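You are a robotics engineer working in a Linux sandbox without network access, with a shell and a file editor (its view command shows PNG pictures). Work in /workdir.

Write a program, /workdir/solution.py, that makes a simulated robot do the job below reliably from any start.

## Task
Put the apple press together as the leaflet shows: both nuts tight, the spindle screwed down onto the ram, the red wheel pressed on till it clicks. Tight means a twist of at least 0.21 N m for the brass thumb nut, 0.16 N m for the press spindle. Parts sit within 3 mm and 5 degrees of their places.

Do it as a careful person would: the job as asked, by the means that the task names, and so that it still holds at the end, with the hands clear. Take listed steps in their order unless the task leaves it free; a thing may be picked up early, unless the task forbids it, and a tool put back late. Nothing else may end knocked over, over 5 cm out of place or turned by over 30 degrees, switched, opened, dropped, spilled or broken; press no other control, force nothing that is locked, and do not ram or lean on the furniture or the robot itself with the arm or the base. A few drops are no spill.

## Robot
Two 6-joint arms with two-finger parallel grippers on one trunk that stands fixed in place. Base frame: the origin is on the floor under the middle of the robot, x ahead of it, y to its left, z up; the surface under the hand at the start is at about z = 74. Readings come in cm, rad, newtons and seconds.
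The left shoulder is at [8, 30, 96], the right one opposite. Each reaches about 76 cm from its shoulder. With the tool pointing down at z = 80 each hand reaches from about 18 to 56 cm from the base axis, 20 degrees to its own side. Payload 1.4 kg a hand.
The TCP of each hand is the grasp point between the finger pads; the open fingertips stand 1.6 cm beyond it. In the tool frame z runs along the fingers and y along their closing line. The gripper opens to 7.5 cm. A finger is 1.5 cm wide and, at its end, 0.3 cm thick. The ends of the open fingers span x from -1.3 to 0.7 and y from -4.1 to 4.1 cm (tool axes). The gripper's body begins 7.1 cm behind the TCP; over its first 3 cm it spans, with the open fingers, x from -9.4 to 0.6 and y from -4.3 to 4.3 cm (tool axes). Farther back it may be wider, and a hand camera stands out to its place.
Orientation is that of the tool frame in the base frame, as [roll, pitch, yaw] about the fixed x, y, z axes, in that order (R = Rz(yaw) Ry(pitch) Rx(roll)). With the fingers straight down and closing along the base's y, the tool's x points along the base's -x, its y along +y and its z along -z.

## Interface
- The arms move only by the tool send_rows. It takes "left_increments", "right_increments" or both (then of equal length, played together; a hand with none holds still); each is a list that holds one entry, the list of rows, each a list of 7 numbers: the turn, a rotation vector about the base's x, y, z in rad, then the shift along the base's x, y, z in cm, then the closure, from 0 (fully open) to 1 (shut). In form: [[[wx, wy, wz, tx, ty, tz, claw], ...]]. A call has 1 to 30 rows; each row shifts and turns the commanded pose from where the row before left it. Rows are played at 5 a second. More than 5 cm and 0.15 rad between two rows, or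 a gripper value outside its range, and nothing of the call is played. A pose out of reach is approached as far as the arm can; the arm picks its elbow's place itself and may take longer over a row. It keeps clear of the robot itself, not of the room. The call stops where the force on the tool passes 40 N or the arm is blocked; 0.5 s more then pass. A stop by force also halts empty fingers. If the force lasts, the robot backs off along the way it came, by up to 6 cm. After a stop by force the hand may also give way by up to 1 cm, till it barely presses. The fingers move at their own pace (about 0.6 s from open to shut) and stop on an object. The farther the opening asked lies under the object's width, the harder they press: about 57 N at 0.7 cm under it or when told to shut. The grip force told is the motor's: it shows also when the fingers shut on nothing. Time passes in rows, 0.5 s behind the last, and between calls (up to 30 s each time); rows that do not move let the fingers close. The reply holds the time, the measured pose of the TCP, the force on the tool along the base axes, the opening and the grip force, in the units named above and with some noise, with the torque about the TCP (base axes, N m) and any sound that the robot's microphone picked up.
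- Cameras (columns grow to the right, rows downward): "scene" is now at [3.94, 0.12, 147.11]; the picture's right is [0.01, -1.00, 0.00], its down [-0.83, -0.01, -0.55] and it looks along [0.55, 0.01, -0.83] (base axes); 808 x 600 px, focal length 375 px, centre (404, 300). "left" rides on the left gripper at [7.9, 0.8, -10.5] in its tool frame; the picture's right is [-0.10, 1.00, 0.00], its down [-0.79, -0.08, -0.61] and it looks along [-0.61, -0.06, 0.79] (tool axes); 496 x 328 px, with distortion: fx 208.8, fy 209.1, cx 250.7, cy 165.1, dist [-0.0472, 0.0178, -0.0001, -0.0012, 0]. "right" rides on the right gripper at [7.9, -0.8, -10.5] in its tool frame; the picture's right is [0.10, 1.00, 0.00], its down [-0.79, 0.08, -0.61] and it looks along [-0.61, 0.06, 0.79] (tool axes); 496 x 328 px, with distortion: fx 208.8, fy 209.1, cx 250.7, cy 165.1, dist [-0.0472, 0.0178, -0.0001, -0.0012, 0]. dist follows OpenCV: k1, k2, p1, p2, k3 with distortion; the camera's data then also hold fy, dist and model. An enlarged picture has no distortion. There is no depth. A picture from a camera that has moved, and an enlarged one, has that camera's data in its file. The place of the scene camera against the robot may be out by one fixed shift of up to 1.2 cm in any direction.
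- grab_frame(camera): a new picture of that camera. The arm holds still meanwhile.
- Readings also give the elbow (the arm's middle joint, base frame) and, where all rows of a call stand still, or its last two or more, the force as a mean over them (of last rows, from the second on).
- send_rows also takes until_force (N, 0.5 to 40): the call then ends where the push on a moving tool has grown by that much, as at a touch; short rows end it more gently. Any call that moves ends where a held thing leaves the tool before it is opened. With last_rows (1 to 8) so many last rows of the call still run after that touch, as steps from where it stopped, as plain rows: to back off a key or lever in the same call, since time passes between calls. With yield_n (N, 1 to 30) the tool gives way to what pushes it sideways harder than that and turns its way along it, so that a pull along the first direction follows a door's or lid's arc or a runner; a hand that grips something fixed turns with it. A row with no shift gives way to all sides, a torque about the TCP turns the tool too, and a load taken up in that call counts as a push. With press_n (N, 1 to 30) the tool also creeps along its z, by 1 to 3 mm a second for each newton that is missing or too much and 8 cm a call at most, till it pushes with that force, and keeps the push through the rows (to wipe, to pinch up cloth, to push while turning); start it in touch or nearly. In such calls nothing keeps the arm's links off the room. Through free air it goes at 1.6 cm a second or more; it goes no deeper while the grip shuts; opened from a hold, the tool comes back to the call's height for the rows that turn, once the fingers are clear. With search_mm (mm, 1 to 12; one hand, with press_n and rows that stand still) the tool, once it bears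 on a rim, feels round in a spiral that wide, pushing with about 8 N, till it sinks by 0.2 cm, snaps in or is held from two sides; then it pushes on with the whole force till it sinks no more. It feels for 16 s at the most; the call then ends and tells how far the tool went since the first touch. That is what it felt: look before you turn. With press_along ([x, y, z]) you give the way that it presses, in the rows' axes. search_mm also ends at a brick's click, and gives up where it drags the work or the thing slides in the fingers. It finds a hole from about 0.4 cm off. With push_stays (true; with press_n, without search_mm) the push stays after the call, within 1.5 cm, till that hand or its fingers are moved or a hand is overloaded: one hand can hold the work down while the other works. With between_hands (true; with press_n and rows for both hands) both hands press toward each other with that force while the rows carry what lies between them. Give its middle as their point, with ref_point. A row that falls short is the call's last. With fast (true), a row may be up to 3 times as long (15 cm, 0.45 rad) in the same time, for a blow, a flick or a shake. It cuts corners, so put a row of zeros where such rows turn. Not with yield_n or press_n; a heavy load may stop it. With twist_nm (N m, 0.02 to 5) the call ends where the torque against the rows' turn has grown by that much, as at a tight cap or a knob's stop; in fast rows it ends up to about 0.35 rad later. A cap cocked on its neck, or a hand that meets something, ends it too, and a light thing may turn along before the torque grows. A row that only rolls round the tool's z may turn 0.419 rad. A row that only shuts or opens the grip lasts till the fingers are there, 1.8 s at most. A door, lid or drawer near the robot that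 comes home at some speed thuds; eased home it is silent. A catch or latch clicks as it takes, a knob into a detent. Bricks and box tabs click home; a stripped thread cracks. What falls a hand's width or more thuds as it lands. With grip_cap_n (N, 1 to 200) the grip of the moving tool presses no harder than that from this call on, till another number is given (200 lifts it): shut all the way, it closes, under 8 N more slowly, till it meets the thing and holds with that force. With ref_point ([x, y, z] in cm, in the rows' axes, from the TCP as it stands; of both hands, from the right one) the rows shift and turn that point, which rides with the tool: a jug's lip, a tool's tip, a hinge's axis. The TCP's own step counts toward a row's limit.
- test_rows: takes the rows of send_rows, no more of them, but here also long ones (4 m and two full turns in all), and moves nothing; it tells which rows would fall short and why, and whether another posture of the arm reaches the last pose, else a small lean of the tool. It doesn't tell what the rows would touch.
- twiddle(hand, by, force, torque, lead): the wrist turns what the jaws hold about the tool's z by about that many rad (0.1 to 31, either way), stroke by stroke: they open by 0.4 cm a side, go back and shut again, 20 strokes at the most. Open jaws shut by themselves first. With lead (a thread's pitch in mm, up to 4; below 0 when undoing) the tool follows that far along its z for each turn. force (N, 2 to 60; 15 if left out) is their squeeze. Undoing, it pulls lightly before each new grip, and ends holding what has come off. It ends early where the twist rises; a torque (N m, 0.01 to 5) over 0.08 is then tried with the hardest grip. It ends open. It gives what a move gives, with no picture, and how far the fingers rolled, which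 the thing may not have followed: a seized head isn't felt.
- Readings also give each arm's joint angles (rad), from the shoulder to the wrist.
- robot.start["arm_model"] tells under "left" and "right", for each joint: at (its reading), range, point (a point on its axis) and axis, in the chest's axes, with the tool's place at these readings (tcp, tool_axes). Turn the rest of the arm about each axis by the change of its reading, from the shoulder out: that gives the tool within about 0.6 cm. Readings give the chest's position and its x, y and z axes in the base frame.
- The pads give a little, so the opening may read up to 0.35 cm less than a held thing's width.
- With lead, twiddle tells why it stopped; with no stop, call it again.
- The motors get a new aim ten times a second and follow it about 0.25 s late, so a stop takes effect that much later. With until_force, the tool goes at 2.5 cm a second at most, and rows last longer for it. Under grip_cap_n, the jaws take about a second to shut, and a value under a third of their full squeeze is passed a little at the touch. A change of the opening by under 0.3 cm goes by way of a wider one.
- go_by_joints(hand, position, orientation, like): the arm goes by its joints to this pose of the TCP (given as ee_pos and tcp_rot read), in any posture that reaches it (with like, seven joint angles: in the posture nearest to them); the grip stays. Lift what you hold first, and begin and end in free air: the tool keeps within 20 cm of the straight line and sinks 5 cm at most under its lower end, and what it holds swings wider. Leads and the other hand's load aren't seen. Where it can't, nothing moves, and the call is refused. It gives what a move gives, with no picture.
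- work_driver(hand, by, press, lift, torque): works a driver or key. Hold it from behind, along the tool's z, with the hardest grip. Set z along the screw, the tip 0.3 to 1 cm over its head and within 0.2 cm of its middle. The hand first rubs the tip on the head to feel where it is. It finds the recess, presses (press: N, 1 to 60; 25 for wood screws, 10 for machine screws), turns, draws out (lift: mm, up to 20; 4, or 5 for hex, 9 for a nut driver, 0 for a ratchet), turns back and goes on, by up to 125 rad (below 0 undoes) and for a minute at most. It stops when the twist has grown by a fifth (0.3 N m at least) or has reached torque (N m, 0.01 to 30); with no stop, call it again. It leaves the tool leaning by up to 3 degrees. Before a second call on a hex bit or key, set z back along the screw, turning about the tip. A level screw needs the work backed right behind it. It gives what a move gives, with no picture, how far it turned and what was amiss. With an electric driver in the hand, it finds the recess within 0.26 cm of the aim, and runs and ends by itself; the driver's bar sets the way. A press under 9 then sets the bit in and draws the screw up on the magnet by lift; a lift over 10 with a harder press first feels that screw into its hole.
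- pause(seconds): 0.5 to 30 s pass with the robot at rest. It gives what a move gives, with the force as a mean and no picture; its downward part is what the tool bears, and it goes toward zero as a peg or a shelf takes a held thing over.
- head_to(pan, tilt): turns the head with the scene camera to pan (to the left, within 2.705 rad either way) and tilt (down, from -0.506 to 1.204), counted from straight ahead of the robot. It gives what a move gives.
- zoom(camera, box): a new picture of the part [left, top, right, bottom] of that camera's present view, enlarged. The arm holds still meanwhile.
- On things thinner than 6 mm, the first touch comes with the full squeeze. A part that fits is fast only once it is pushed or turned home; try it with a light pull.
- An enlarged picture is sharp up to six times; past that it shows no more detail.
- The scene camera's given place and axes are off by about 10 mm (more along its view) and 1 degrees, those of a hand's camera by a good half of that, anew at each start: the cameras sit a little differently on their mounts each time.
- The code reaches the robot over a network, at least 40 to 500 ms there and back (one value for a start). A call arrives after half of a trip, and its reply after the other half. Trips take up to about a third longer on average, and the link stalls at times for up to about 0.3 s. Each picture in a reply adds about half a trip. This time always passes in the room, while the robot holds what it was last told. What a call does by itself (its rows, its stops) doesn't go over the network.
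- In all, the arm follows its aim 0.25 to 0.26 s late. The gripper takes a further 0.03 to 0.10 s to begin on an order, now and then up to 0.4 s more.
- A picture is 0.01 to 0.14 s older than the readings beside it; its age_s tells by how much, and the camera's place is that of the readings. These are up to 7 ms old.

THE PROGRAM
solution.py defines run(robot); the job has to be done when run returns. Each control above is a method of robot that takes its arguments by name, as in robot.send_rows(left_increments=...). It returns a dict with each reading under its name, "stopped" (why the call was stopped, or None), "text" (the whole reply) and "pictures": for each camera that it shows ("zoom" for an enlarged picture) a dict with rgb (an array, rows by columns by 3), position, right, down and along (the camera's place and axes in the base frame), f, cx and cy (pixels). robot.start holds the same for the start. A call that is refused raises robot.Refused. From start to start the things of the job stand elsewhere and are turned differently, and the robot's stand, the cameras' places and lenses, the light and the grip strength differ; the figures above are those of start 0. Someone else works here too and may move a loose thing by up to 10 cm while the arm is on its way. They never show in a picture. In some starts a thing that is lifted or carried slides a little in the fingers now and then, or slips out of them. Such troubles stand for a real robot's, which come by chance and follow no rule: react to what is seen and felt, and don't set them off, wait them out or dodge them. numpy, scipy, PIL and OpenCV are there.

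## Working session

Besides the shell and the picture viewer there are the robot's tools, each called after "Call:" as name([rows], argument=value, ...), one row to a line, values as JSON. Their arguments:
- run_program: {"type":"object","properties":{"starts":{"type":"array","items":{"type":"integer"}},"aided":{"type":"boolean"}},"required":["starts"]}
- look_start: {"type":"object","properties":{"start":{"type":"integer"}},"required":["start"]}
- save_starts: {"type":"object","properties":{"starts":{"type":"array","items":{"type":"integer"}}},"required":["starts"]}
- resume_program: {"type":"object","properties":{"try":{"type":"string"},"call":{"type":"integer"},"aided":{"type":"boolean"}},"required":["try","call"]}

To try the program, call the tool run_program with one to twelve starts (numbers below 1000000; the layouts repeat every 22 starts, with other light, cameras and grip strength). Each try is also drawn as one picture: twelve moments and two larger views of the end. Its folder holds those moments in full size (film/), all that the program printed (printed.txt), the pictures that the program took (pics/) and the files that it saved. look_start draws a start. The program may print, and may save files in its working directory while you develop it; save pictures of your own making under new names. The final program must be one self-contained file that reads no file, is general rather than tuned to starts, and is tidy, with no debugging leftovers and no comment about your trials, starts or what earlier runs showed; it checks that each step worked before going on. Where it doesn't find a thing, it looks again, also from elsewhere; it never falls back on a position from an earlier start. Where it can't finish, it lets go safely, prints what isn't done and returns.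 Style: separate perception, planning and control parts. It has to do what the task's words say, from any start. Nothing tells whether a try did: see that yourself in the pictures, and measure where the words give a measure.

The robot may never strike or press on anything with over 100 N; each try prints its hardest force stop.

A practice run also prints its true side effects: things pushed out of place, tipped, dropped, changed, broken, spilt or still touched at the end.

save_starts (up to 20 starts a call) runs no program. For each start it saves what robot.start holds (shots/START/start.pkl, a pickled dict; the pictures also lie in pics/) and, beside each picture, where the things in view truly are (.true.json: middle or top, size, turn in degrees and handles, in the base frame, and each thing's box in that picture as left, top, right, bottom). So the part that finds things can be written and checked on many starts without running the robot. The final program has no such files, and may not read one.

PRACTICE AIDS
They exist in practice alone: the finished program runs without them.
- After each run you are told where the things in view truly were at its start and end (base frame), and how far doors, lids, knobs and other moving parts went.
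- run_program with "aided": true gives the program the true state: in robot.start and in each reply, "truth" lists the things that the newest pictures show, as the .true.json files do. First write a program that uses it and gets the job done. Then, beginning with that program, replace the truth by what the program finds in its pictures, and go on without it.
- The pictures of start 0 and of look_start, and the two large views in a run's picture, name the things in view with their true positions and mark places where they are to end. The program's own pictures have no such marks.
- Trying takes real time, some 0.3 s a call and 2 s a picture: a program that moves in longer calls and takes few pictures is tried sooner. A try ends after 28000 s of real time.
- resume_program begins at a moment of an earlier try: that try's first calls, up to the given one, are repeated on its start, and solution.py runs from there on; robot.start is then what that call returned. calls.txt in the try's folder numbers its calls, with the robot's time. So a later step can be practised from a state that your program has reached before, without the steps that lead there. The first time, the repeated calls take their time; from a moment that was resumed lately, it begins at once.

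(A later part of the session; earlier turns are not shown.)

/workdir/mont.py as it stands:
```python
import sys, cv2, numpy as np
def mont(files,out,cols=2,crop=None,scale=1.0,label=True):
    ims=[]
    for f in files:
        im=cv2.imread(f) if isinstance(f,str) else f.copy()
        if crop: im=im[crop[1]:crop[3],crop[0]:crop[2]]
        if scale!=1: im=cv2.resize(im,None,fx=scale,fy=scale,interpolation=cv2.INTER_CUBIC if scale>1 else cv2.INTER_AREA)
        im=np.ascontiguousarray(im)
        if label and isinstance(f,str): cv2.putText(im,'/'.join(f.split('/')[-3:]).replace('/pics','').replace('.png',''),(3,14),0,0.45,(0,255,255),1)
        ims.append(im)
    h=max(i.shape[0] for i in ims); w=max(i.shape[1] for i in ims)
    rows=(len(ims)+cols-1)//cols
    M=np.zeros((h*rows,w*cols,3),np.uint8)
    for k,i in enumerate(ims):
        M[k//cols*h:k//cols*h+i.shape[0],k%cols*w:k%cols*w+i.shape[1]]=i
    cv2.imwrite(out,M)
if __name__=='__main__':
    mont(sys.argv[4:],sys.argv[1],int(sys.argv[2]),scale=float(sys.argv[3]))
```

```bash
cd /workdir; cat src/85_moves.py src/87_handling.py; cat dev/harness.py dev/e6.py dev/e12.py
```

```text
# =============================================================================
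# Control: moves through free air, and getting to know the arms
# =============================================================================

def tool_rotation(azimuth, lean, roll=0.0):
    """The tool pointing down, leaning outward along an azimuth."""
    return rot(Z * azimuth) @ rot(Y * (np.pi - lean)) @ rot(Z * roll)


class Mover:
    """Moves the arms along clear routes."""

    def __init__(self, sight):
        self.sight, self.rig, self.world = sight, sight.rig, sight.world

    @staticmethod
    def parking(arm):
        return np.array([arm.side * 1.3, 0, 1.3, 1.2, 0, 0])

    def space(self, arm, width=0.0):
        load = None if arm.held is None else part_outline(arm.held.kind).moved(arm.held.local)
        return Space(arm, self.world.obstacles(), max(width, arm.width), load, self.rig.other(arm))

    def clear_the_view(self):
        """Raise both hands from where they start and swing them to the sides."""
        rows = {arm: arm.rows_to([arm.chain.inverse(shifted(arm.command, 9 * Z))[0], self.parking(arm)]) for arm in self.rig.arms}
        stopped = self.rig.play(rows)
        if stopped:
            raise Setback(f"the arms were stopped: {stopped}")

    def park(self, arm):
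        if np.abs(arm.q - self.parking(arm)).max() > 0.1:
            self._travel(arm, self.parking(arm))

    def go(self, arm, target, width=None):
        """Go to a tool pose or to joint angles with the other arm out of the way; on the way, open to a width."""
        self.park(self.rig.other(arm))
        if np.ndim(target) == 2:
            target, margin = arm.calibration.inverse(target)
            if margin < -0.02:
                raise Setback(f"out of reach for the {arm.name} arm")
        self._travel(arm, target, width)

    def _travel(self, arm, goal, width=None):
        path = self.space(arm).route(arm.q, goal)
        if path is None:
            raise Setback(f"no clear way for the {arm.name} arm")
        stopped = arm.travel(path, width)
        if stopped:
            raise Setback(f"the {arm.name} arm was stopped: {stopped}")

    def viewpoints(self, arm, point, distances, count):
        """Joint angles from which the hand camera looks at a point, as different from each other as may be."""
        bearing = np.arctan2(*(point - arm.chain.origin)[1::-1])
        tools = []
        for turn, lean, roll, distance in itertools.product((0, -25, 25, -50, 50), (20, 0, 35, 50), (0, -30, 30), distances):
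            rotation = tool_rotation(bearing + turn * DEG, lean * DEG, roll * DEG) @ arm.camera.local[:3, :3]
            if rotation[2, 2] < -0.3:
                tools.append(pose(point - distance * rotation[:, 2], rotation) @ inv(arm.camera.local))
        qs, margins = arm.calibration.inverse(np.array(tools))
        qs = qs[margins > 0.12]
        qs = qs[self.space(arm).gaps(qs) > 2.9] if len(qs) else qs
        chosen = list(qs[:1])
        while 0 < len(chosen) < min(count, len(qs)):
            chosen.append(qs[np.linalg.norm(qs[:, None] - np.array(chosen), axis=-1).min(1).argmax()])
        return chosen

    def calibrate(self, arm):
        """Measure how the camera sits on the hand, then learn the arm's errors from views of the press."""
        self._measure_mount(arm)
        press = self.world.one("press")
        good = 0
        for q in self.viewpoints(arm, press.position + 7 * Z, (30, 26, 36), 7):
            self.go(arm, q)
            landmarks = [part for part in self.world.parts if part.kind in ("press", "rack")]
            good += self.sight.fix(arm, [self.sight.hand_view(arm, corners_of(press), 2)], landmarks).good
            if good == 4:
                return
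        if good < 2:
            raise Setback(f"the {arm.name} hand's camera does not find the press")

    def _measure_mount(self, arm):
        spots = [pose((x, arm.side * y, TABLE_TOP + z), tool_rotation(0, -12 * DEG))
                 for z in (13, 18) for x, y in ((30, 52), (36, 55), (34, 45), (38, 38))]
        qs, margins = arm.calibration.inverse(np.array(spots))
        for number, q in enumerate(qs[(margins > 0.05) & (self.space(arm).gaps(qs) > 2.9)]):
            self.go(arm, q, FULL_WIDTH)
            if number == 0:
                view = self.sight.hand_view(arm)
                arm.camera.balance(view, view.on_plane(view.size * grid((0.1, 0.9), (0.25, 0.6), 0.05)[:, :2], TABLE_TOP))
            if self.sight.fit_mount(arm):
                arm.set_width(3.0)
                self.sight.fit_mount(arm)
                return
        raise Setback(f"the {arm.name} hand's camera does not find its fingers")


# =============================================================================
# Control: picking up, lining up and letting go
# =============================================================================

def spread_about(body, point, turn, shift):
    """Covariance of a body that may turn about a point of its parent's frame, and shift."""
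    lever = np.eye(6)
    lever[3:, :3] = np.cross(np.eye(3), body.local[:3, 3] - point).T
    return lever @ spread(turn, shift) @ lever.T


def between_pads(in_hand, grasp):
    """The pads centre a part between them and align it; the rest of its pose stays as it was."""
    off = step_between(pose(PINCH), in_hand @ grasp.tool @ pose(PINCH)) * (0, 1, 0, 1, 0, 1)
    return stepped(pose(PINCH), off) @ pose(-PINCH) @ inv(grasp.tool)


class Handler:
    """Handles single parts, watching with the hand camera and the head camera."""

    def __init__(self, mover):
        self.mover, self.sight, self.rig, self.world = mover, mover.sight, mover.rig, mover.world

    def look(self, arm, part, also=(), before=None, border=2.0):
        """Fit the hand and a part to both cameras' views of that part and of some more points."""
        points = np.vstack([corners_of(part), *also])
        views = [self.sight.hand_view(arm, points, border), self.sight.head_view(points, border)]
        landmarks = [other for other in self.world.obstacles(part) if other.kind != "leaflet"
                     and np.linalg.norm(other.position[:2] - part.position[:2]) < 22]
        return self.sight.fix(arm, views, landmarks, [part], before=before).good

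    def check(self, arm, stopped=None):
        if arm.held is not None and arm.width < arm.hold_width - 0.25:
            raise Setback(f"the {arm.held.kind} slipped out of the fingers")
        if stopped:
            raise Setback(f"the {arm.name} arm was stopped: {stopped}")

    def reach(self, arm, target, within=0.15, shift=1.0):
        """Bring the fingertips to their place along a straight line, by the readings alone."""
        for _ in range(4):
            wanting = arm.error(target, PINCH)
            if np.linalg.norm(wanting[3:]) < within and np.linalg.norm(wanting[:3]) < 1.2 * DEG:
                break
            self.check(arm, arm.slide_to(target, shift))

    # -- picking up and letting go --------------------------------------------

    def pick(self, move):
        """Take a part from where it rests and lift it."""
        arm, part, grasp, way = move.arm, move.part, move.grasp, move.get.way
        part.local = move.get.where
        self.mover.go(arm, shifted(part.pose @ grasp.tool, way[-1]), grasp.width + move.source.room)
        arm.anchor()
        for offset in way[::-1]:
            self.reach(arm, shifted(part.pose @ grasp.tool, offset), 0.8, 2.0)
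            part.cov = resting_spread(part, 0.1, 1.5) if part.kind == "stave" else resting_spread(part, 0.4, 3)
            if not self.look(arm, part):
                raise Setback(f"the {part.kind} is not where it was")
        self.reach(arm, shifted(part.pose @ grasp.tool, way[0]), 0.3)
        self.reach(arm, part.pose @ grasp.tool, 0.17, 0.7)
        in_hand = inv(arm.pose) @ part.pose
        arm.set_width(0)
        if abs(arm.width + 0.1 - grasp.width) > 0.3:
            raise Setback(f"the fingers did not close on the {part.kind}")
        self._take(arm, part, grasp, in_hand)
        self.check(arm, arm.slide(way[0], 0.7))

    @staticmethod
    def _take(arm, part, grasp, in_hand):
        part.parent, part.local = arm.hand, between_pads(in_hand, grasp)
        part.cov = spread_about(part, PINCH, (1, 2.5, 1), (0.2, 0.06, 0.2))
        arm.held, arm.grasp, arm.borne, arm.hold_width = part, grasp, 1.0, arm.width

    def release(self, arm, rise):
        """Let go, opening as far as there is room, and rise clear."""
        part = arm.held
        part.attach(None)
        arm.held = None
        arm.relax()
        way_up = arm.angles_for(np.array([shifted(arm.pose, Z * height) for height in (0, rise / 2)]))
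        rooms = [room for room in (2.4, 1.6, 1.1, 0.7)
                 if Space(arm, self.world.obstacles(part), arm.grasp.width + room).gaps(way_up, 1).min() > 0.2]
        arm.set_width(arm.grasp.width + max(rooms, default=0.45))
        self.check(arm, arm.slide(rise * Z, 0.8))

    # -- lining up and fitting ------------------------------------------------

    def watch(self, arm, goal):
        """See how the held part lies in the hand and against its goal."""
        part = arm.held
        self.check(arm)
        before = part, part.local, part.cov + spread_about(part, PINCH, (0.3, 0.5, 0.3), 0.04)
        for turn, shift in (((0.7, 4, 0.7), (0.5, 0.06, 0.5)), ((2, 15, 2), (1.0, 0.1, 1.0))):
            part.local = between_pads(part.local, arm.grasp)
            part.cov = spread_about(part, PINCH, turn, shift)
            if self.look(arm, part, [goal[:3, 3]], before):
                return
        raise Setback(f"the {part.kind} is not seen in the hand")

    @staticmethod
    def offset(arm, goal):
        """The turn and shift that the held part still needs to reach a goal."""
        return step_between(arm.held.pose, goal)

    def bring(self, arm, where, within=0.3, shift=1.0):
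        self.reach(arm, where @ inv(arm.held.local), within, shift)

    def carry(self, move):
        """Carry the held part along a station's way, looking at each point of it."""
        arm, goal = move.arm, move.put.where
        self.mover.go(arm, shifted(goal, move.put.way[-1]) @ inv(move.part.local))
        for offset in move.put.way[:0:-1]:
            self.bring(arm, shifted(goal, offset), 0.6)
            self.watch(arm, shifted(goal, move.put.way[0]))

    @staticmethod
    def drift(arm):
        """How the held part moves for each cm that the shoulder alone lowers it."""
        motion = arm.slopes(arm.q, arm.held.local[:3, 3])[3:, 1]
        return motion / -motion[2]

    def wanting(self, arm, entry):
        """The turn and the sideways shift by which the shoulder alone would miss the entry."""
        step = self.offset(arm, entry)
        step[3:] += self.drift(arm) * step[5]
        return step

    def line_up(self, arm, entry, within, tries=5):
        """With the wrist alone, bring the held part where the shoulder would lower it onto the entry.

        Gives the number of corrections made.
        """
        weights = np.array([1 / (3 * DEG), 1 / (3 * DEG), 1 / (0.3 * DEG), 50, 50, 0])
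        trim = np.zeros(6)
        for attempt in range(tries):
            wanting = self.wanting(arm, entry)
            if np.linalg.norm(wanting[3:5]) < within and abs(wanting[2]) < 0.6 * DEG:
                return attempt
            slopes = arm.slopes(arm.q, arm.held.local[:3, 3])[:, 3:]
            slopes[3:] += np.outer(self.drift(arm), slopes[5])
            goal = arm.read + np.append(np.zeros(3), np.linalg.lstsq(slopes * weights[:, None], wanting * weights, rcond=None)[0])
            self.check(arm, arm.shake_to(goal + arm.resting(goal) + trim))
            trim[3:] += (goal - arm.read)[3:] / (attempt + 1.5)
        return tries

    def hover(self, arm, entry, within, height=0.8):
        """Hold the part just above an entry, lined up with it as the cameras tell."""
        for _ in range(3):
            self.bring(arm, shifted(entry, -height * self.drift(arm)), 0.3)
            self.watch(arm, entry)
            wanting = self.wanting(arm, entry)
            if np.linalg.norm(wanting[3:5]) < 0.4 and np.linalg.norm(wanting[:3]) < 2 * DEG and self.offset(arm, entry)[5] < -0.3:
                break
        if self.line_up(arm, entry, within):
            self.watch(arm, entry)
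            self.line_up(arm, entry, within)

    def dip(self, arm, depth):
        """Lower the held part by the shoulder alone."""
        shoulder = np.eye(6)[1]
        change = shoulder * depth / -arm.slopes(arm.q, arm.held.local[:3, 3])[5, 1]
        aim = arm.read + arm.resting(arm.q) + shoulder * arm.FRICTION
        self.check(arm, arm.play([aim + change * share for share in np.linspace(0, 1, int(depth / 0.3) + 2)]))

    def enter(self, arm, entry, within):
        """Get the held part started in its seat, trying again where it lands on the rim."""
        for _ in range(7):
            self.hover(arm, entry, within)
            print('   before dip',self.wanting(arm,entry)[3:5],self.offset(arm,entry)[:3]/DEG,'h %.2f'%-self.offset(arm,entry)[5])
            self.dip(arm, 1.6 - self.offset(arm, entry)[5])
            print('   after dip',self.offset(arm,entry)[3:],self.offset(arm,entry)[:3]/DEG)
            if self.offset(arm, entry)[5] > 0.45:
                return
        raise Setback(f"the {arm.held.kind} does not go into its place")

    def lower(self, arm, where):
        """Lower a part that has entered its seat."""
        for beyond in (0.3, 1.2, 2.4):
            self.check(arm, arm.slide_to(shifted(where, -beyond * Z) @ inv(arm.held.local), 0.5))
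            print('   lowered',self.offset(arm,where)[3:],self.offset(arm,where)[:3]/DEG)
            if self.offset(arm, where)[5] > -0.25:
                return
import sys,pickle,os,time,importlib
sys.path.insert(0,'/workdir/dev');sys.path.insert(0,'/workdir')
import prog
from prog import *
from mont import mont
np.set_printoptions(precision=2,suppress=True,linewidth=170)
class Counted:
    def __init__(s,robot,n=0): s.r=robot;s.n=n;s.start=robot.start;s.Refused=robot.Refused;s.last=robot.start
    def __getattr__(s,k):
        if k.startswith('__') or k in('r','n'): raise AttributeError(k)
        f=getattr(s.r,k)
        def g(**kw):
            s.n+=1;r=f(**kw);s.last=r;return r
        return g
    def __reduce__(s): return (int,(s.n,))
def save(obj,name): pickle.dump(obj,open(name+'.pkl','wb'));print('checkpoint',name,'call',obj.rig.robot.n)
def load(path,robot):
    o=pickle.load(open(path,'rb'));o.rig.robot=Counted(robot,o.rig.robot);fresh(o);return o
def fresh(o):
    for p in o.world.parts+[o.world.table]: p.solids=SHAPES[p.kind]
    for a in o.rig.arms:
        a.hand.solids=palm_solids(a.side)
        for sign,f,c in zip((-1,1),a.fingers,a.carriages): f.solids=finger_solids(sign);c.solids=carriage_solids(sign,sign==a.side)
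def draw(view,targets,bodies,scale=1,spacing=4):
    im=(255*np.clip(view.image[...,::-1],0,1)**.7).astype('uint8')
    im=cv2.resize(im,None,fx=scale,fy=scale,interpolation=cv2.INTER_CUBIC)
    if not targets: return im
    e=Edges(view,targets,bodies,spacing)
    if len(e.pixels)==0: return im
    o,w=e.search(view,4,2); ok=((np.abs(o)<1.5)&(w>.12)).any(1)
    for p,k in zip(e.pixels,ok):
        q=(p+.5)*scale-.5
        cv2.circle(im,(int(round(q[0]*16)),int(round(q[1]*16))),8,(0,255,0) if k else (255,0,255),-1,cv2.LINE_AA,4)
    return im
NP=[0]
def snap(view,targets,bodies,tag=''):
    im=draw(view,targets,bodies,1,7);cv2.putText(im,'%d %s'%(NP[0],tag),(3,14),0,.45,(0,255,255),1);cv2.imwrite('ov_%03d.jpg'%NP[0],im);NP[0]+=1
def tool(p,az,tilt,roll=0): return pose(p,rot(Z*az*DEG)@rot(Y*(np.pi-tilt*DEG))@rot(Z*roll*DEG))
def truth_world():
    cl,D,_,locs=pickle.load(open('/workdir/dev/cam1.pkl','rb'))
    w=World();kinds=['stave']*12+['black hoop','flanged hoop','ram','beam','rack','press','nut','nut','wheel','block','spindle']
    w.parts=[Part(k,l,cov=spread(1,.15)) for k,l in zip(kinds,locs)]
    w.screens=[Body('leaflet',[box(ROOM,(18,40),(-20,20),(0,27))],w.one('press').pose)]
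    return w,cl
def sstep(a,b):
    s=step_between(a,b);return 'turn %s shift %s'%((s[:3]/DEG).round(1),s[3:].round(2))

import builtins
_log=[None]
def _print(*a,**k):
    if os.getcwd().startswith('/workdir/runs'):
        with open('log.txt','a') as f: builtins.print(*a,file=f)
    else: builtins.print(*a,**k)
print=_print;prog.print=_print
from harness import *
class J: pass
DUMP=[False]
def _gs(v):
    d=dict(v.__dict__);d['image']=cv2.imencode('.png',np.clip(v.image*255/v.camera.gain+.5,0,255).astype('uint8'))[1];d['gain']=v.camera.gain.copy();return d
def _ss(v,d):
    v.__dict__.update(d)
    if 'gain' in d: v.image=(cv2.imdecode(d['image'],1)*d['gain']/255).astype(np.float32)
View.__getstate__=_gs;View.__setstate__=_ss
_fix=Sight.fix
def fix(self,arm,views,landmarks,loose=(),**k):
    if DUMP[0]: pickle.dump((self,arm,views,landmarks,loose),open('fx_%03d.pkl'%NP[0],'wb'))
    T=arm.pose;old=[b.local for b in loose];t=time.time()
    f=_fix(self,arm,views,landmarks,loose,**k)
    print(' fix',NP[0],arm.name[0],'ok' if f.good else 'BAD',' '.join('%s %.2f/%d'%(b.name,f.support[b],f.seen[b]) for b in list(landmarks)[:1]+list(loose)),'| hand',sstep(T,arm.pose),'|',*[sstep(o,b.local) for o,b in zip(old,loose)],'%.1fs'%(time.time()-t))
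    for v in views: snap(v,list(landmarks)+list(loose),self.bodies(),'' if f.good else 'BAD')
    return f
Sight.fix=fix
def setup(robot):
    j=J();j.rig=Rig(Counted(robot));j.world=World();j.sight=Sight(j.rig,j.world);j.survey=Survey(j.sight);j.mover=Mover(j.sight);j.planner=Planner(j.rig,j.world)
    j.mover.clear_the_view();j.survey.first();print('missing',j.survey.missing());j.survey.clues=None
    for arm in j.rig.arms[::-1]:
        j.mover.calibrate(arm);print(arm.name,'gain',arm.camera.gain,sstep(arm.mount,arm.camera.local),'off',arm.calibration.state[:6]/DEG,'bias',arm.bias/DEG)
    return j
def run(robot):
    j=setup(robot);save(j,'setup')
from e6 import *
def tell(m):
    g=m.grasp;print('PLAN',m.part.kind,m.arm.name,'w',g.width,'lean',g.lean,'pinch',apply(g.tool,PINCH).round(1),'early',m.put.early,'%.1f/%.1f'%(m.get.rating,m.put.rating),'to',m.put.where[:3,3].round(1),'call',m.arm.rig.robot.n)
_reach=Handler.reach
def reach(self,arm,target,*a,**k):
    n=arm.rig.robot.n;_reach(self,arm,target,*a,**k)
    if arm.held is not None: print('   reach',arm.rig.robot.n-n,sstep(arm.pose@pose(PINCH),target@pose(PINCH)),'lead',(arm.lead/DEG).round(1),'F',arm.force,'w',arm.width)
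Handler.reach=reach
def fit(j,m):
    H=j.handler;arm,seat,goal,part=m.arm,m.station,m.put.where,m.part
    H.pick(m);H.carry(m)
    if isinstance(seat,Seat): H.enter(arm,shifted(goal,seat.depth*Z),seat.within)
    else: H.bring(arm,shifted(goal,1.5*Z));H.watch(arm,goal)
    H.lower(arm,shifted(goal,m.put.early*Z));H.release(arm,5 if part.kind=='stave' else 4)
    part.local=goal;part.cov=spread((1.5,1.5,2),(.15,.15,.6));ok=H.look(arm,part);print('RESULT',ok,sstep(goal,part.pose));part.fitted=isinstance(seat,Seat)
def prepare(path,robot):
    j=load(path,robot);W=j.world
    for p in W.parts:
        if p.kind in('press','rack','block','leaflet'): p.fitted=True
    if not hasattr(W,'floor'): W.floor=pickle.load(open('/workdir/dev/world0.pkl','rb')).floor
    return j
def run(robot):
    j=prepare('/workdir/runs/031_start0/st5.pkl',robot);W=j.world;P=j.planner
    seats=other_seats(W.one('press'))
    for seat in seats[:4]:
        while True:
            m=P.next_move([s for s in W.all(seat.kind) if not s.fitted],seat);tell(m);fit(j,m);save(j,'c%d'%j.rig.robot.n)
            if m.station is seat: break
```

```bash
cd /workdir; cat runs/032_start0/log.txt | cut -c1-220; cat ov.py; ls runs/032_start0/film runs/032_start0/pics | head -40; cat dev/t46.py
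```

```text
PLAN black hoop left w 0.26 lean 0 pinch [4.6 4.6 0.8] early 0.0 -0.4/-0.4 to [40. 56. 74.] call 434
 fix 0 l ok rack 1.00/147 black hoop 0.97/827 | hand turn [ 0.   0.1 -0. ] shift [-0.24 -0.03  0.07] | turn [ 0.  -0.   0.1] shift [ 0.02  0.02 -0.  ] 0.2s
 fix 2 l ok rack 0.86/143 black hoop 0.95/722 | hand turn [ 0.  -0.1 -0. ] shift [-0.03 -0.06  0.1 ] | turn [0.  0.  0.1] shift [-0.  0. -0.] 0.2s
   reach 0 turn [-0.4 -0.3 -0.3] shift [ 0.11 -0.29  0.1 ] lead [-0.  -1.1  0.1  0.2 -0.2  0.5] F [13.2  9.6 -1. ] w 0.29
 fix 4 l ok black hoop 0.89/433 | hand turn [ 0.3 -0.1  0.1] shift [0.03 0.01 0.08] | turn [-0.2 -0.3 -3.1] shift [-0.37  0.02 -0.06] 0.1s
   reach 3 turn [-0.  -0.  -0.1] shift [ 0.07 -0.14 -0.01] lead [-0.3 -0.9 -0.2  0.3  0.3 -0.4] F [ 8.   6.7 -4. ] w 0.29
 fix 6 l ok black hoop 0.97/518 | hand turn [ 0.2 -0.   0.1] shift [ 0.03  0.04 -0.01] | turn [-0.1  0.2 -3.3] shift [-0.35  0.02  0.05] 0.2s
   lowered [-0.02 -0.19 -0.02] [-0.23  0.1  -0.08]
 fix 8 l ok black hoop 0.95/574 | hand turn [ 0.1 -0.1 -0.1] shift [0.03 0.02 0.02] | turn [0.3 0.1 0.2] shift [-0.03  0.14  0.08] 0.2s
RESULT True turn [0.3 0.1 0.2] shift [-0.03  0.14  0.08]
checkpoint c459 call 459
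PLAN black hoop left w 0.96 lean -45 pinch [8.4 0.  1.1] early 0 -0.2/-0.2 to [52.2 -0.  80. ] call 459
 fix 10 l ok black hoop 0.96/605 | hand turn [-0.   0.2  0. ] shift [ 0.03 -0.01  0.04] | turn [ 0. -0. -0.] shift [-0.  0. -0.] 0.2s
 fix 12 l ok black hoop 0.95/509 | hand turn [ 0.2 -0.1  0. ] shift [-0.03 -0.04  0.01] | turn [-0.  0.  0.] shift [ 0. -0. -0.] 0.1s
   reach 0 turn [-0.1 -0.7 -0. ] shift [ 0.06 -0.09  0.26] lead [-0.3  0.5  0.7 -0.9  0.7 -0.2] F [ 1.5 -0.2  0.8] w 0.96
 fix 14 l ok press 0.94/502 black hoop 0.98/222 | hand turn [-0.   0.1 -0.2] shift [-0.02 -0.04 -0.09] | turn [0.1 2.9 0.2] shift [ 0.56 -0.03  0.22] 0.4s
   reach 1 turn [ 0.3 -0.6 -0. ] shift [-0.05 -0.13  0.08] lead [-0.6  0.6  0.5 -0.7  1.1  0.4] F [ 1.7 -2.4  0.8] w 0.96
 fix 16 l ok press 0.92/531 black hoop 0.99/218 | hand turn [ 0.  0. -0.] shift [ 0.04  0.03 -0.04] | turn [0.1 0.1 0.1] shift [ 0.01 -0.03  0.  ] 0.3s
 fix 18 l ok press 0.92/553 black hoop 0.95/209 | hand turn [-0.   0.  -0.1] shift [-0.03 -0.08 -0.03] | turn [-0.   0.1  0.2] shift [ 0.01 -0.02  0.01] 0.3s
   before dip [-0.05  0.01] [ 0.42 -0.82  0.07] h 0.56
   after dip [ 0.15 -0.27  1.73] [-1.53 -2.63 -0.01]
   lowered [-0.05 -0.02 -0.01] [-0.06 -0.08 -0.26]
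 fix 20 l ok press 0.81/851 black hoop 0.96/185 | hand turn [-0.1  0.  -0.2] shift [ 0.01 -0.   -0.01] | turn [-0.1  0.5  0. ] shift [ 0.14  0.03 -0.08] 0.5s
RESULT True turn [-0.1  0.5  0. ] shift [ 0.14  0.03 -0.08]
checkpoint c494 call 494
PLAN flanged hoop right w 0.96 lean -35 pinch [8.4 0.  1.1] early 0.0 -0.2/-0.1 to [52.2 -0.1 86.6] call 494
 fix 22 r ok block 0.00/0 flanged hoop 0.93/965 | hand turn [ 0.  -0.2  0.1] shift [-0.11  0.18  0.15] | turn [ 0.   0.1 -0. ] shift [ 0.02 -0.03 -0.01] 0.3s
 fix 24 r ok block 0.00/0 flanged hoop 0.94/810 | hand turn [-0.1  0.1 -0. ] shift [ 0.   -0.03  0.02] | turn [ 0.   0.  -0.1] shift [ 0.   -0.01 -0.  ] 0.2s
   reach 1 turn [ 0.3 -1.  -0.3] shift [0.31 0.05 0.5 ] lead [-0.1 -1.2  0.3 -0.8 -0.9 -0.4] F [ 4.8  5.1 -1.3] w 0.96
 fix 26 r ok press 0.91/807 flanged hoop 0.92/274 | hand turn [0.  0.  0.2] shift [-0.14  0.08 -0.12] | turn [-0.3  0.1 -0.2] shift [0.02 0.05 0.01] 0.6s
   reach 1 turn [ 0.1 -0.8 -0.2] shift [0.24 0.09 0.1 ] lead [-0.1  0.8  0.5 -1.  -0.9  0.4] F [1.4 2.5 0.4] w 0.96
 fix 28 r ok press 0.90/844 flanged hoop 0.92/271 | hand turn [-0.  0. -0.] shift [ 0.08 -0.1  -0.03] | turn [-0.2 -0.1 -0.3] shift [-0.02  0.04  0.03] 0.5s
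 fix 30 r ok press 0.90/820 flanged hoop 0.95/279 | hand turn [-0.   0.1 -0. ] shift [ 0.03 -0.09 -0.06] | turn [-0.1  0.1 -0.2] shift [0.   0.03 0.02] 0.5s
   before dip [0.03 0.06] [-0.14 -0.81  0.02] h 0.51
   after dip [-0.01  0.08  1.18] [ 0.94 -1.96  0.1 ]
   lowered [-0.32 -0.09 -0.1 ] [-0.18  0.52  0.01]
 fix 32 r ok press 0.91/1067 flanged hoop 0.97/458 | hand turn [ 0.1 -0.   0. ] shift [ 0.05 -0.02  0.1 ] | turn [ 0.   0.2 -0.2] shift [0.24 0.07 0.08] 0.5s
RESULT True turn [ 0.   0.2 -0.2] shift [0.24 0.07 0.08]
checkpoint c528 call 528
PLAN ram right w 2.96 lean -34 pinch [0.  0.  7.6] early 0 -0.0/-0.1 to [52.2 -0.  80. ] call 528
 fix 34 r ok stave 0.00/0 ram 0.97/423 | hand turn [-0.  -0.1  0.1] shift [ 0.02 -0.02  0.01] | turn [-0. -0.  0.] shift [-0.01 -0.    0.  ] 0.2s
   reach 0 turn [0.  0.1 0.1] shift [ 0.05  0.1  -0.1 ] lead [ 0.2  1.2 -1.   0.5 -0.2  0.3] F [-5.8 -3.4 -3.6] w 2.88
 fix 36 r ok press 0.85/491 ram 0.85/380 | hand turn [-0.   0.1 -0.1] shift [-0.02  0.   -0.01] | turn [-0.3 -0.2  0.2] shift [-0.1   0.04 -0.17] 0.4s
   reach 2 turn [-0.1 -0.2  0.1] shift [ 0.06  0.03 -0.09] lead [ 0.2 -0.8 -0.2 -0.1  0.2  0.2] F [-3.8 -2.7 -5. ] w 2.88
 fix 38 r ok press 0.86/574 ram 0.84/372 | hand turn [ 0. -0. -0.] shift [ 0.01 -0.04  0.03] | turn [-0.2  0.   0.2] shift [ 0.    0.04 -0.01] 0.4s
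 fix 40 r ok press 0.86/560 ram 0.82/366 | hand turn [0.1 0.  0. ] shift [-0.01  0.04  0.01] | turn [-0.2 -0.   0.2] shift [0.   0.04 0.01] 0.4s
   before dip [-0.01 -0.02] [-0.22  0.04  0.01] h 0.96
   after dip [0.1  0.04 1.52] [ 1.19 -2.08 -0.1 ]
   lowered [-0.29 -0.13 -0.15] [-0.32  0.45  0.19]
 fix 42 r ok press 0.92/984 ram 0.89/269 | hand turn [-0.1  0.1 -0.1] shift [ 0.04  0.06 -0.03] | turn [0.1 0.5 0. ] shift [0.15 0.1  0.08] 0.6s
RESULT True turn [0.1 0.5 0. ] shift [0.15 0.1  0.08]
checkpoint c552 call 552
PLAN beam left w 3.6 lean -50 pinch [0.  0.  1.2] early 0 -0.2/-0.3 to [52.2 -0.1 91.5] call 552
 fix 44 l ok block 0.91/61 beam 0.96/528 | hand turn [ 0.  0. -0.] shift [ 0.02  0.06 -0.07] | turn [-0.  0.  0.] shift [-0. -0.  0.] 0.2s
 fix 46 l ok block 0.94/76 beam 0.96/389 | hand turn [-0.1 -0.  -0. ] shift [-0.01  0.04  0.07] | turn [-0.  0.  0.] shift [-0. -0.  0.] 0.2s
   reach 0 turn [-0.4 -0.3  0.1] shift [ 0.   -0.01  0.27] lead [ 0.2  0.2  0.5 -0.6 -0.4  0.1] F [-1.5  0.4 -3.1] w 3.58
 fix 48 l ok press 0.95/356 beam 0.98/391 | hand turn [-0.  0. -0.] shift [-0.15  0.   -0.01] | turn [0.2 0.  0.1] shift [ 0.03 -0.04  0.02] 0.3s
   reach 4 turn [ 0.1  0.2 -0. ] shift [-0.02 -0.02 -0.3 ] lead [-0.1 -0.7 -0.   0.1 -0.3  0.4] F [-2.8  1.  -4.1] w 3.58
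 fix 50 l ok press 0.92/381 beam 0.97/387 | hand turn [-0.  0. -0.] shift [ 0.01 -0.01  0.04] | turn [0.2 0.  0. ] shift [-0.05 -0.02 -0.02] 0.3s
   before dip [0.01 0.01] [ 0.14  0.03 -0.09] h 1.22
   after dip [-0.02 -0.03  1.79] [-1.12 -2.94 -0.15]
   lowered [-0.08  0.02 -0.08] [ 0.11  0.11 -0.07]
 fix 52 l ok press 0.89/570 beam 0.96/513 | hand turn [0.1 0.  0. ] shift [ 0.02 -0.04 -0.06] | turn [0.  0.2 0.2] shift [0.06 0.02 0.05] 0.5s
RESULT True turn [0.  0.2 0.2] shift [0.06 0.02 0.05]
checkpoint c580 call 580
import sys,glob,cv2
from mont import mont
d=sorted(glob.glob('/workdir/runs/%03d_*'%int(sys.argv[1])))[0] if sys.argv[1]!='last' else sorted(glob.glob('/workdir/runs/*'))[-1]
fs=sorted(glob.glob(d+'/ov_*.jpg'))
if len(sys.argv)>2:
    ids=[]
    for a in sys.argv[2:]:
        if ':' in a: lo,hi=a.split(':');ids+=list(range(len(fs)))[int(lo or 0):int(hi) if hi else None]
        else: ids.append(int(a))
    fs=[fs[i] for i in ids]
ims=[cv2.imread(f) for f in fs];ims=[cv2.resize(i,(437,324),interpolation=cv2.INTER_AREA) if i.shape[0]>400 and len(ims)>4 else i for i in ims]
mont(ims,'/workdir/v/a.png',3 if len(ims)>4 else 2)
runs/032_start0/film:
00_524s.png
01_554s.png
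02_585s.png
03_655s.png
04_690s.png
05_727s.png
06_767s.png
07_810s.png
08_854s.png
09_947s.png
10_1001s.png
11_1037s.png

runs/032_start0/pics:
487_zoom.json
487_zoom.png
491_zoom.json
491_zoom.png
492_zoom.json
492_zoom.png
494_zoom.json
494_zoom.png
495_zoom.json
495_zoom.png
500_zoom.json
500_zoom.png
501_zoom.json
501_zoom.png
506_zoom.json
506_zoom.png
507_zoom.json
507_zoom.png
512_zoom.json
512_zoom.png
513_zoom.json
513_zoom.png
516_zoom.json
516_zoom.png
517_zoom.json
from t43 import *
def desc(m): return '%s:%s %.1f(%.1f/%.1f)%s'%(m.arm.name[0],gs(m.grasp),m.rating,m.get.rating,m.put.rating,'+%.1f'%m.put.early if m.put.early else '')
def at(T): return '(%.0f,%.0f,%.0f)'%(T[0,3],T[1,3],yaw_of(T)/DEG)
for n in map(int,sys.argv[1:]):
    W=world(n);rig=Rig(Fake(n));P=Planner(rig,W);pr=W.one('press');t=time.time();out=[]
    seats=P.stave_order(stave_seats(pr),W.all('stave'))+other_seats(pr)
    def seat_of(p): return next(s for s in seats if s.kind==p.kind and s.part is None)
    def later(seat): return [Part(s.kind,s.where) for s in seats[:seats.index(seat)] if s.part is None]
    def aside(p,why):
        m=P.aside(p,seat_of(p),later(seat_of(p)));out.append('%s %s%s->%s'%(why,p.kind,at(p.pose),m and at(m.put.where)+desc(m)))
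        if m: p.local=m.put.where
    for p in W.parts:
        if not p.fitted and p.kind!='stave' and P.shut_in(p,later(seat_of(p))): aside(p,'SHUT')
    for seat in seats:
        ps=[p for p in W.all(seat.kind) if not p.fitted]
        if not ps: out.append(seat.kind+' missing');continue
        for k in range(4):
            m=P.next_move(ps,seat)
            if m is None or m.rating<-2.3:
                b=P.blocker(ps,seat)
                if b is not None: aside(b,'BLOCK(%s %s)'%(seat.kind,m and round(m.rating,1)));continue
            if m is None: out.append('NONE '+seat.kind);ps[0].local=seat.where;ps[0].fitted=True;break
            if m.station is not seat: out.append('via %s%s->%s%s'%(seat.kind,at(m.part.pose),at(m.put.where),desc(m)));m.part.local=m.put.where;continue
            if m.rating<-2.1: out.append('%s %s'%(seat.kind,desc(m)))
            m.part.local=m.put.where;m.part.fitted=True;seat.part=m.part;break
        else: out.append('LOOP')
    print('==',n,pr.position[:2].round(0),'%.0fs'%(time.time()-t),'\n   '+'\n   '.join(out),flush=True)
```

View /workdir/runs/032_start0/film.png

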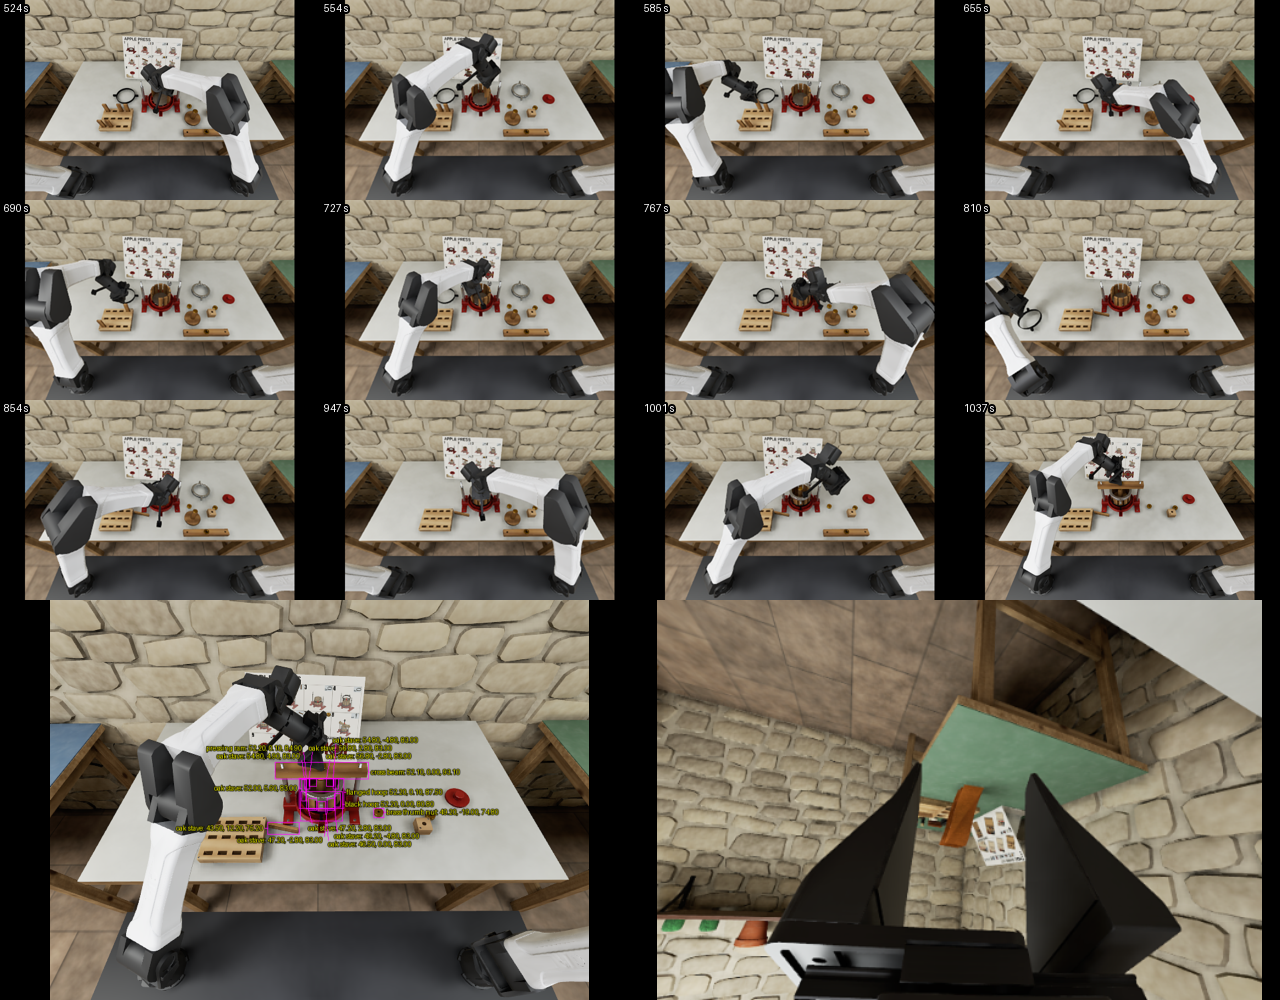

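```bash
cd /workdir; python3 ov.py 32 18:22; grep -n "" runs/032_start0/calls.txt | sed -n 478,496p | cut -c1-200
```

```text
478:478 850.8 s send_rows
479:479 853.8 s send_rows
480:480 856.8 s send_rows
481:481 859.8 s send_rows
482:482 862.8 s send_rows
483:483 863.1 s zoom
484:484 863.5 s zoom
485:485 867.0 s send_rows
486:486 870.0 s send_rows
487:487 873.0 s send_rows
488:488 875.6 s send_rows
489:489 879.2 s send_rows
490:490 880.2 s send_rows
491:491 881.4 s send_rows
492:492 883.2 s send_rows
493:493 883.5 s zoom
494:494 883.9 s zoom
495:495 891.9 s send_rows
496:496 894.7 s send_rows
```

View /workdir/v/a.png

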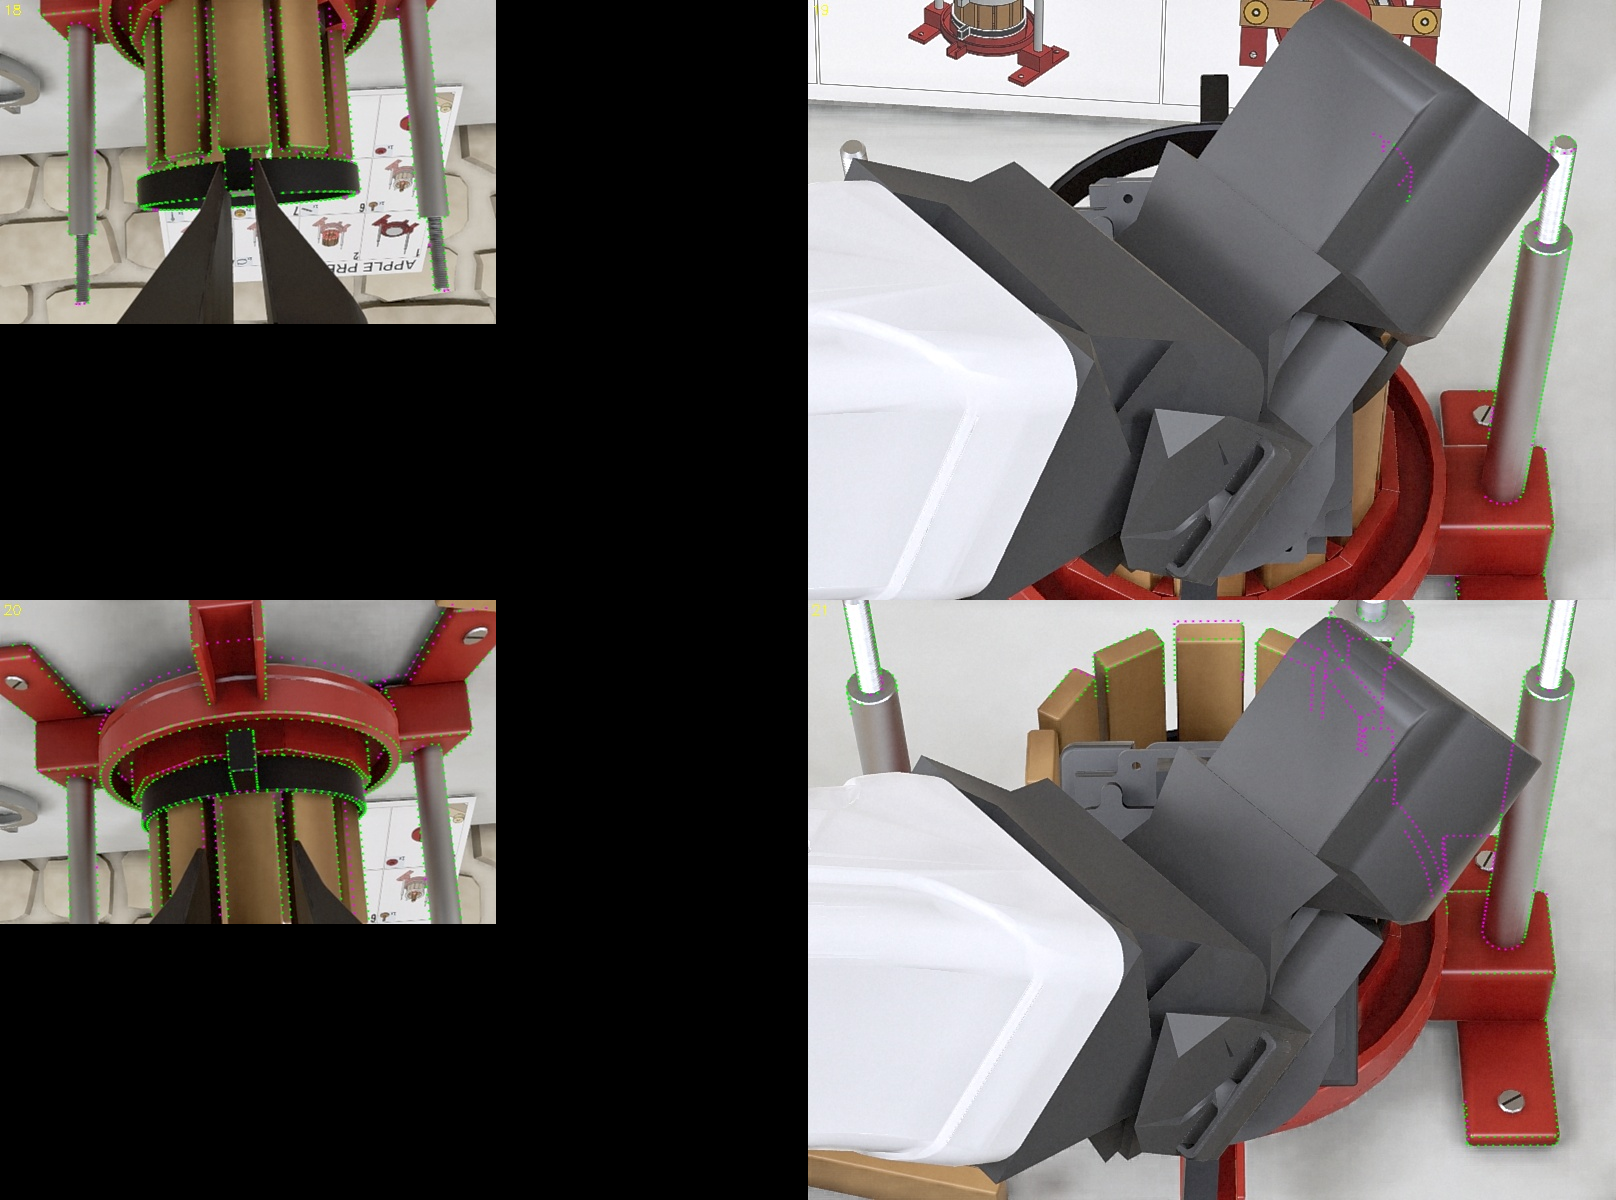

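```bash
cd /workdir; python3 - <<'E'
import cv2,numpy as np
d='/workdir/runs/032_start0/'
ims=[cv2.imread(d+'ov_%03d.jpg'%k) for k in (14,16)]
f=[cv2.imread(d+'film/'+n) for n in ('06_767s.png','07_810s.png','08_854s.png')]
print([i.shape for i in f])
f=[cv2.resize(i[180:440,220:560],None,fx=1.6,fy=1.6,interpolation=cv2.INTER_CUBIC) for i in f]
from mont import mont
mont(ims+f,'/workdir/v/a.png',3)
E
sed -n 455,480p runs/032_start0/calls.txt | tr '\n' ';'; tail -20 runs/031_start0/log.txt | cut -c1-200
```

```text
[(400, 640, 3), (400, 640, 3), (400, 640, 3)]
455 815.4 s send_rows;456 816.6 s send_rows;457 818.4 s send_rows;458 818.6 s zoom;459 819.0 s zoom;460 825.3 s send_rows;461 826.3 s go_by_joints;462 826.6 s zoom;463 827.0 s zoom;464 829.0 s send_rows;465 829.2 s zoom;466 829.6 s zoom;467 832.0 s send_rows;468 833.0 s send_rows;469 834.1 s send_rows;470 836.1 s send_rows;471 843.1 s send_rows;472 844.1 s send_rows;473 844.4 s zoom;474 844.8 s zoom;475 846.6 s send_rows;476 846.9 s zoom;477 847.3 s zoom;478 850.8 s send_rows;479 853.8 s send_rows;480 856.8 s send_rows; fix 40 l ok press 0.85/1249 stave 0.89/210 | hand turn [0.1 0.  0.1] shift [ 0.04  0.08 -0.02] | turn [-0.2 -0.2 -0.7] shift [ 0.    0.04 -0.05] 0.4s
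 fix 42 l ok press 0.87/1274 stave 0.90/211 | hand turn [-0.   0.1 -0.1] shift [-0.04 -0.06 -0.05] | turn [-0.2 -0.  -0.7] shift [-0.01  0.02  0.03] 0.5s
   before dip [-0.03  0.02] [0.25 0.03 0.15] h 0.67
   after dip [ 0.1  -0.05  1.51] [-0.91 -1.75  0.01]
   lowered [-0.03 -0.05 -0.  ] [ 0.    0.06 -0.05]
 fix 44 l ok press 0.85/1438 stave 0.89/217 | hand turn [-0.  -0.  -0.1] shift [ 0.03 -0.06 -0.01] | turn [ 0.2 -0.1 -0. ] shift [-0.12  0.04  0.11] 0.5s
RESULT True turn [ 0.2 -0.1 -0. ] shift [-0.12  0.04  0.11]
checkpoint st4 call 408
PLAN stave right w 1.0 lean -60 pinch [0.  0.  9.4] early 1.2 -0.2/-0.6 call 408
 fix 46 r ok rack 0.99/154 stave 0.99/231 | hand turn [ 0.   0.  -0.1] shift [-0.06  0.05 -0.  ] | turn [ 0.   0.  -0.2] shift [0.03 0.06 0.  ] 0.1s
 fix 48 r ok press 0.89/1157 stave 0.97/256 | hand turn [-0.1  0.1 -0. ] shift [-0.02 -0.14 -0.07] | turn [-0.6  0.  -0.3] shift [ 0.03 -0.01 -0.11] 0.4s
 fix 50 r ok press 0.88/1034 stave 0.93/230 | hand turn [-0.1  0.1 -0.1] shift [ 0.   -0.   -0.04] | turn [-0.6  0.  -0.1] shift [ 0.03 -0.   -0.06] 0.4s
 fix 52 r ok press 0.88/1050 stave 0.98/179 | hand turn [-0.1  0.1 -0. ] shift [-0.02  0.02 -0.04] | turn [-0.7 -0.1 -0.2] shift [-0.01 -0.02  0.03] 0.5s
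   before dip [-0.02  0.03] [ 0.37 -0.01 -0.18] h 0.64
   after dip [0.06 0.05 1.15] [ 1.17 -1.33 -0.21]
   lowered [ 0.01 -0.    0.56] [ 0.15 -0.1  -0.05]
 fix 54 r ok press 0.86/1133 stave 0.95/206 | hand turn [-0.1  0.1 -0. ] shift [ 0.02 -0.07  0.  ] | turn [ 0.  -0.   0.8] shift [ 0.    0.01 -0.04] 0.4s
RESULT True turn [ 0.  -0.   0.8] shift [ 0.    0.01 -0.04]
checkpoint st5 call 434
no plan black hoop
```

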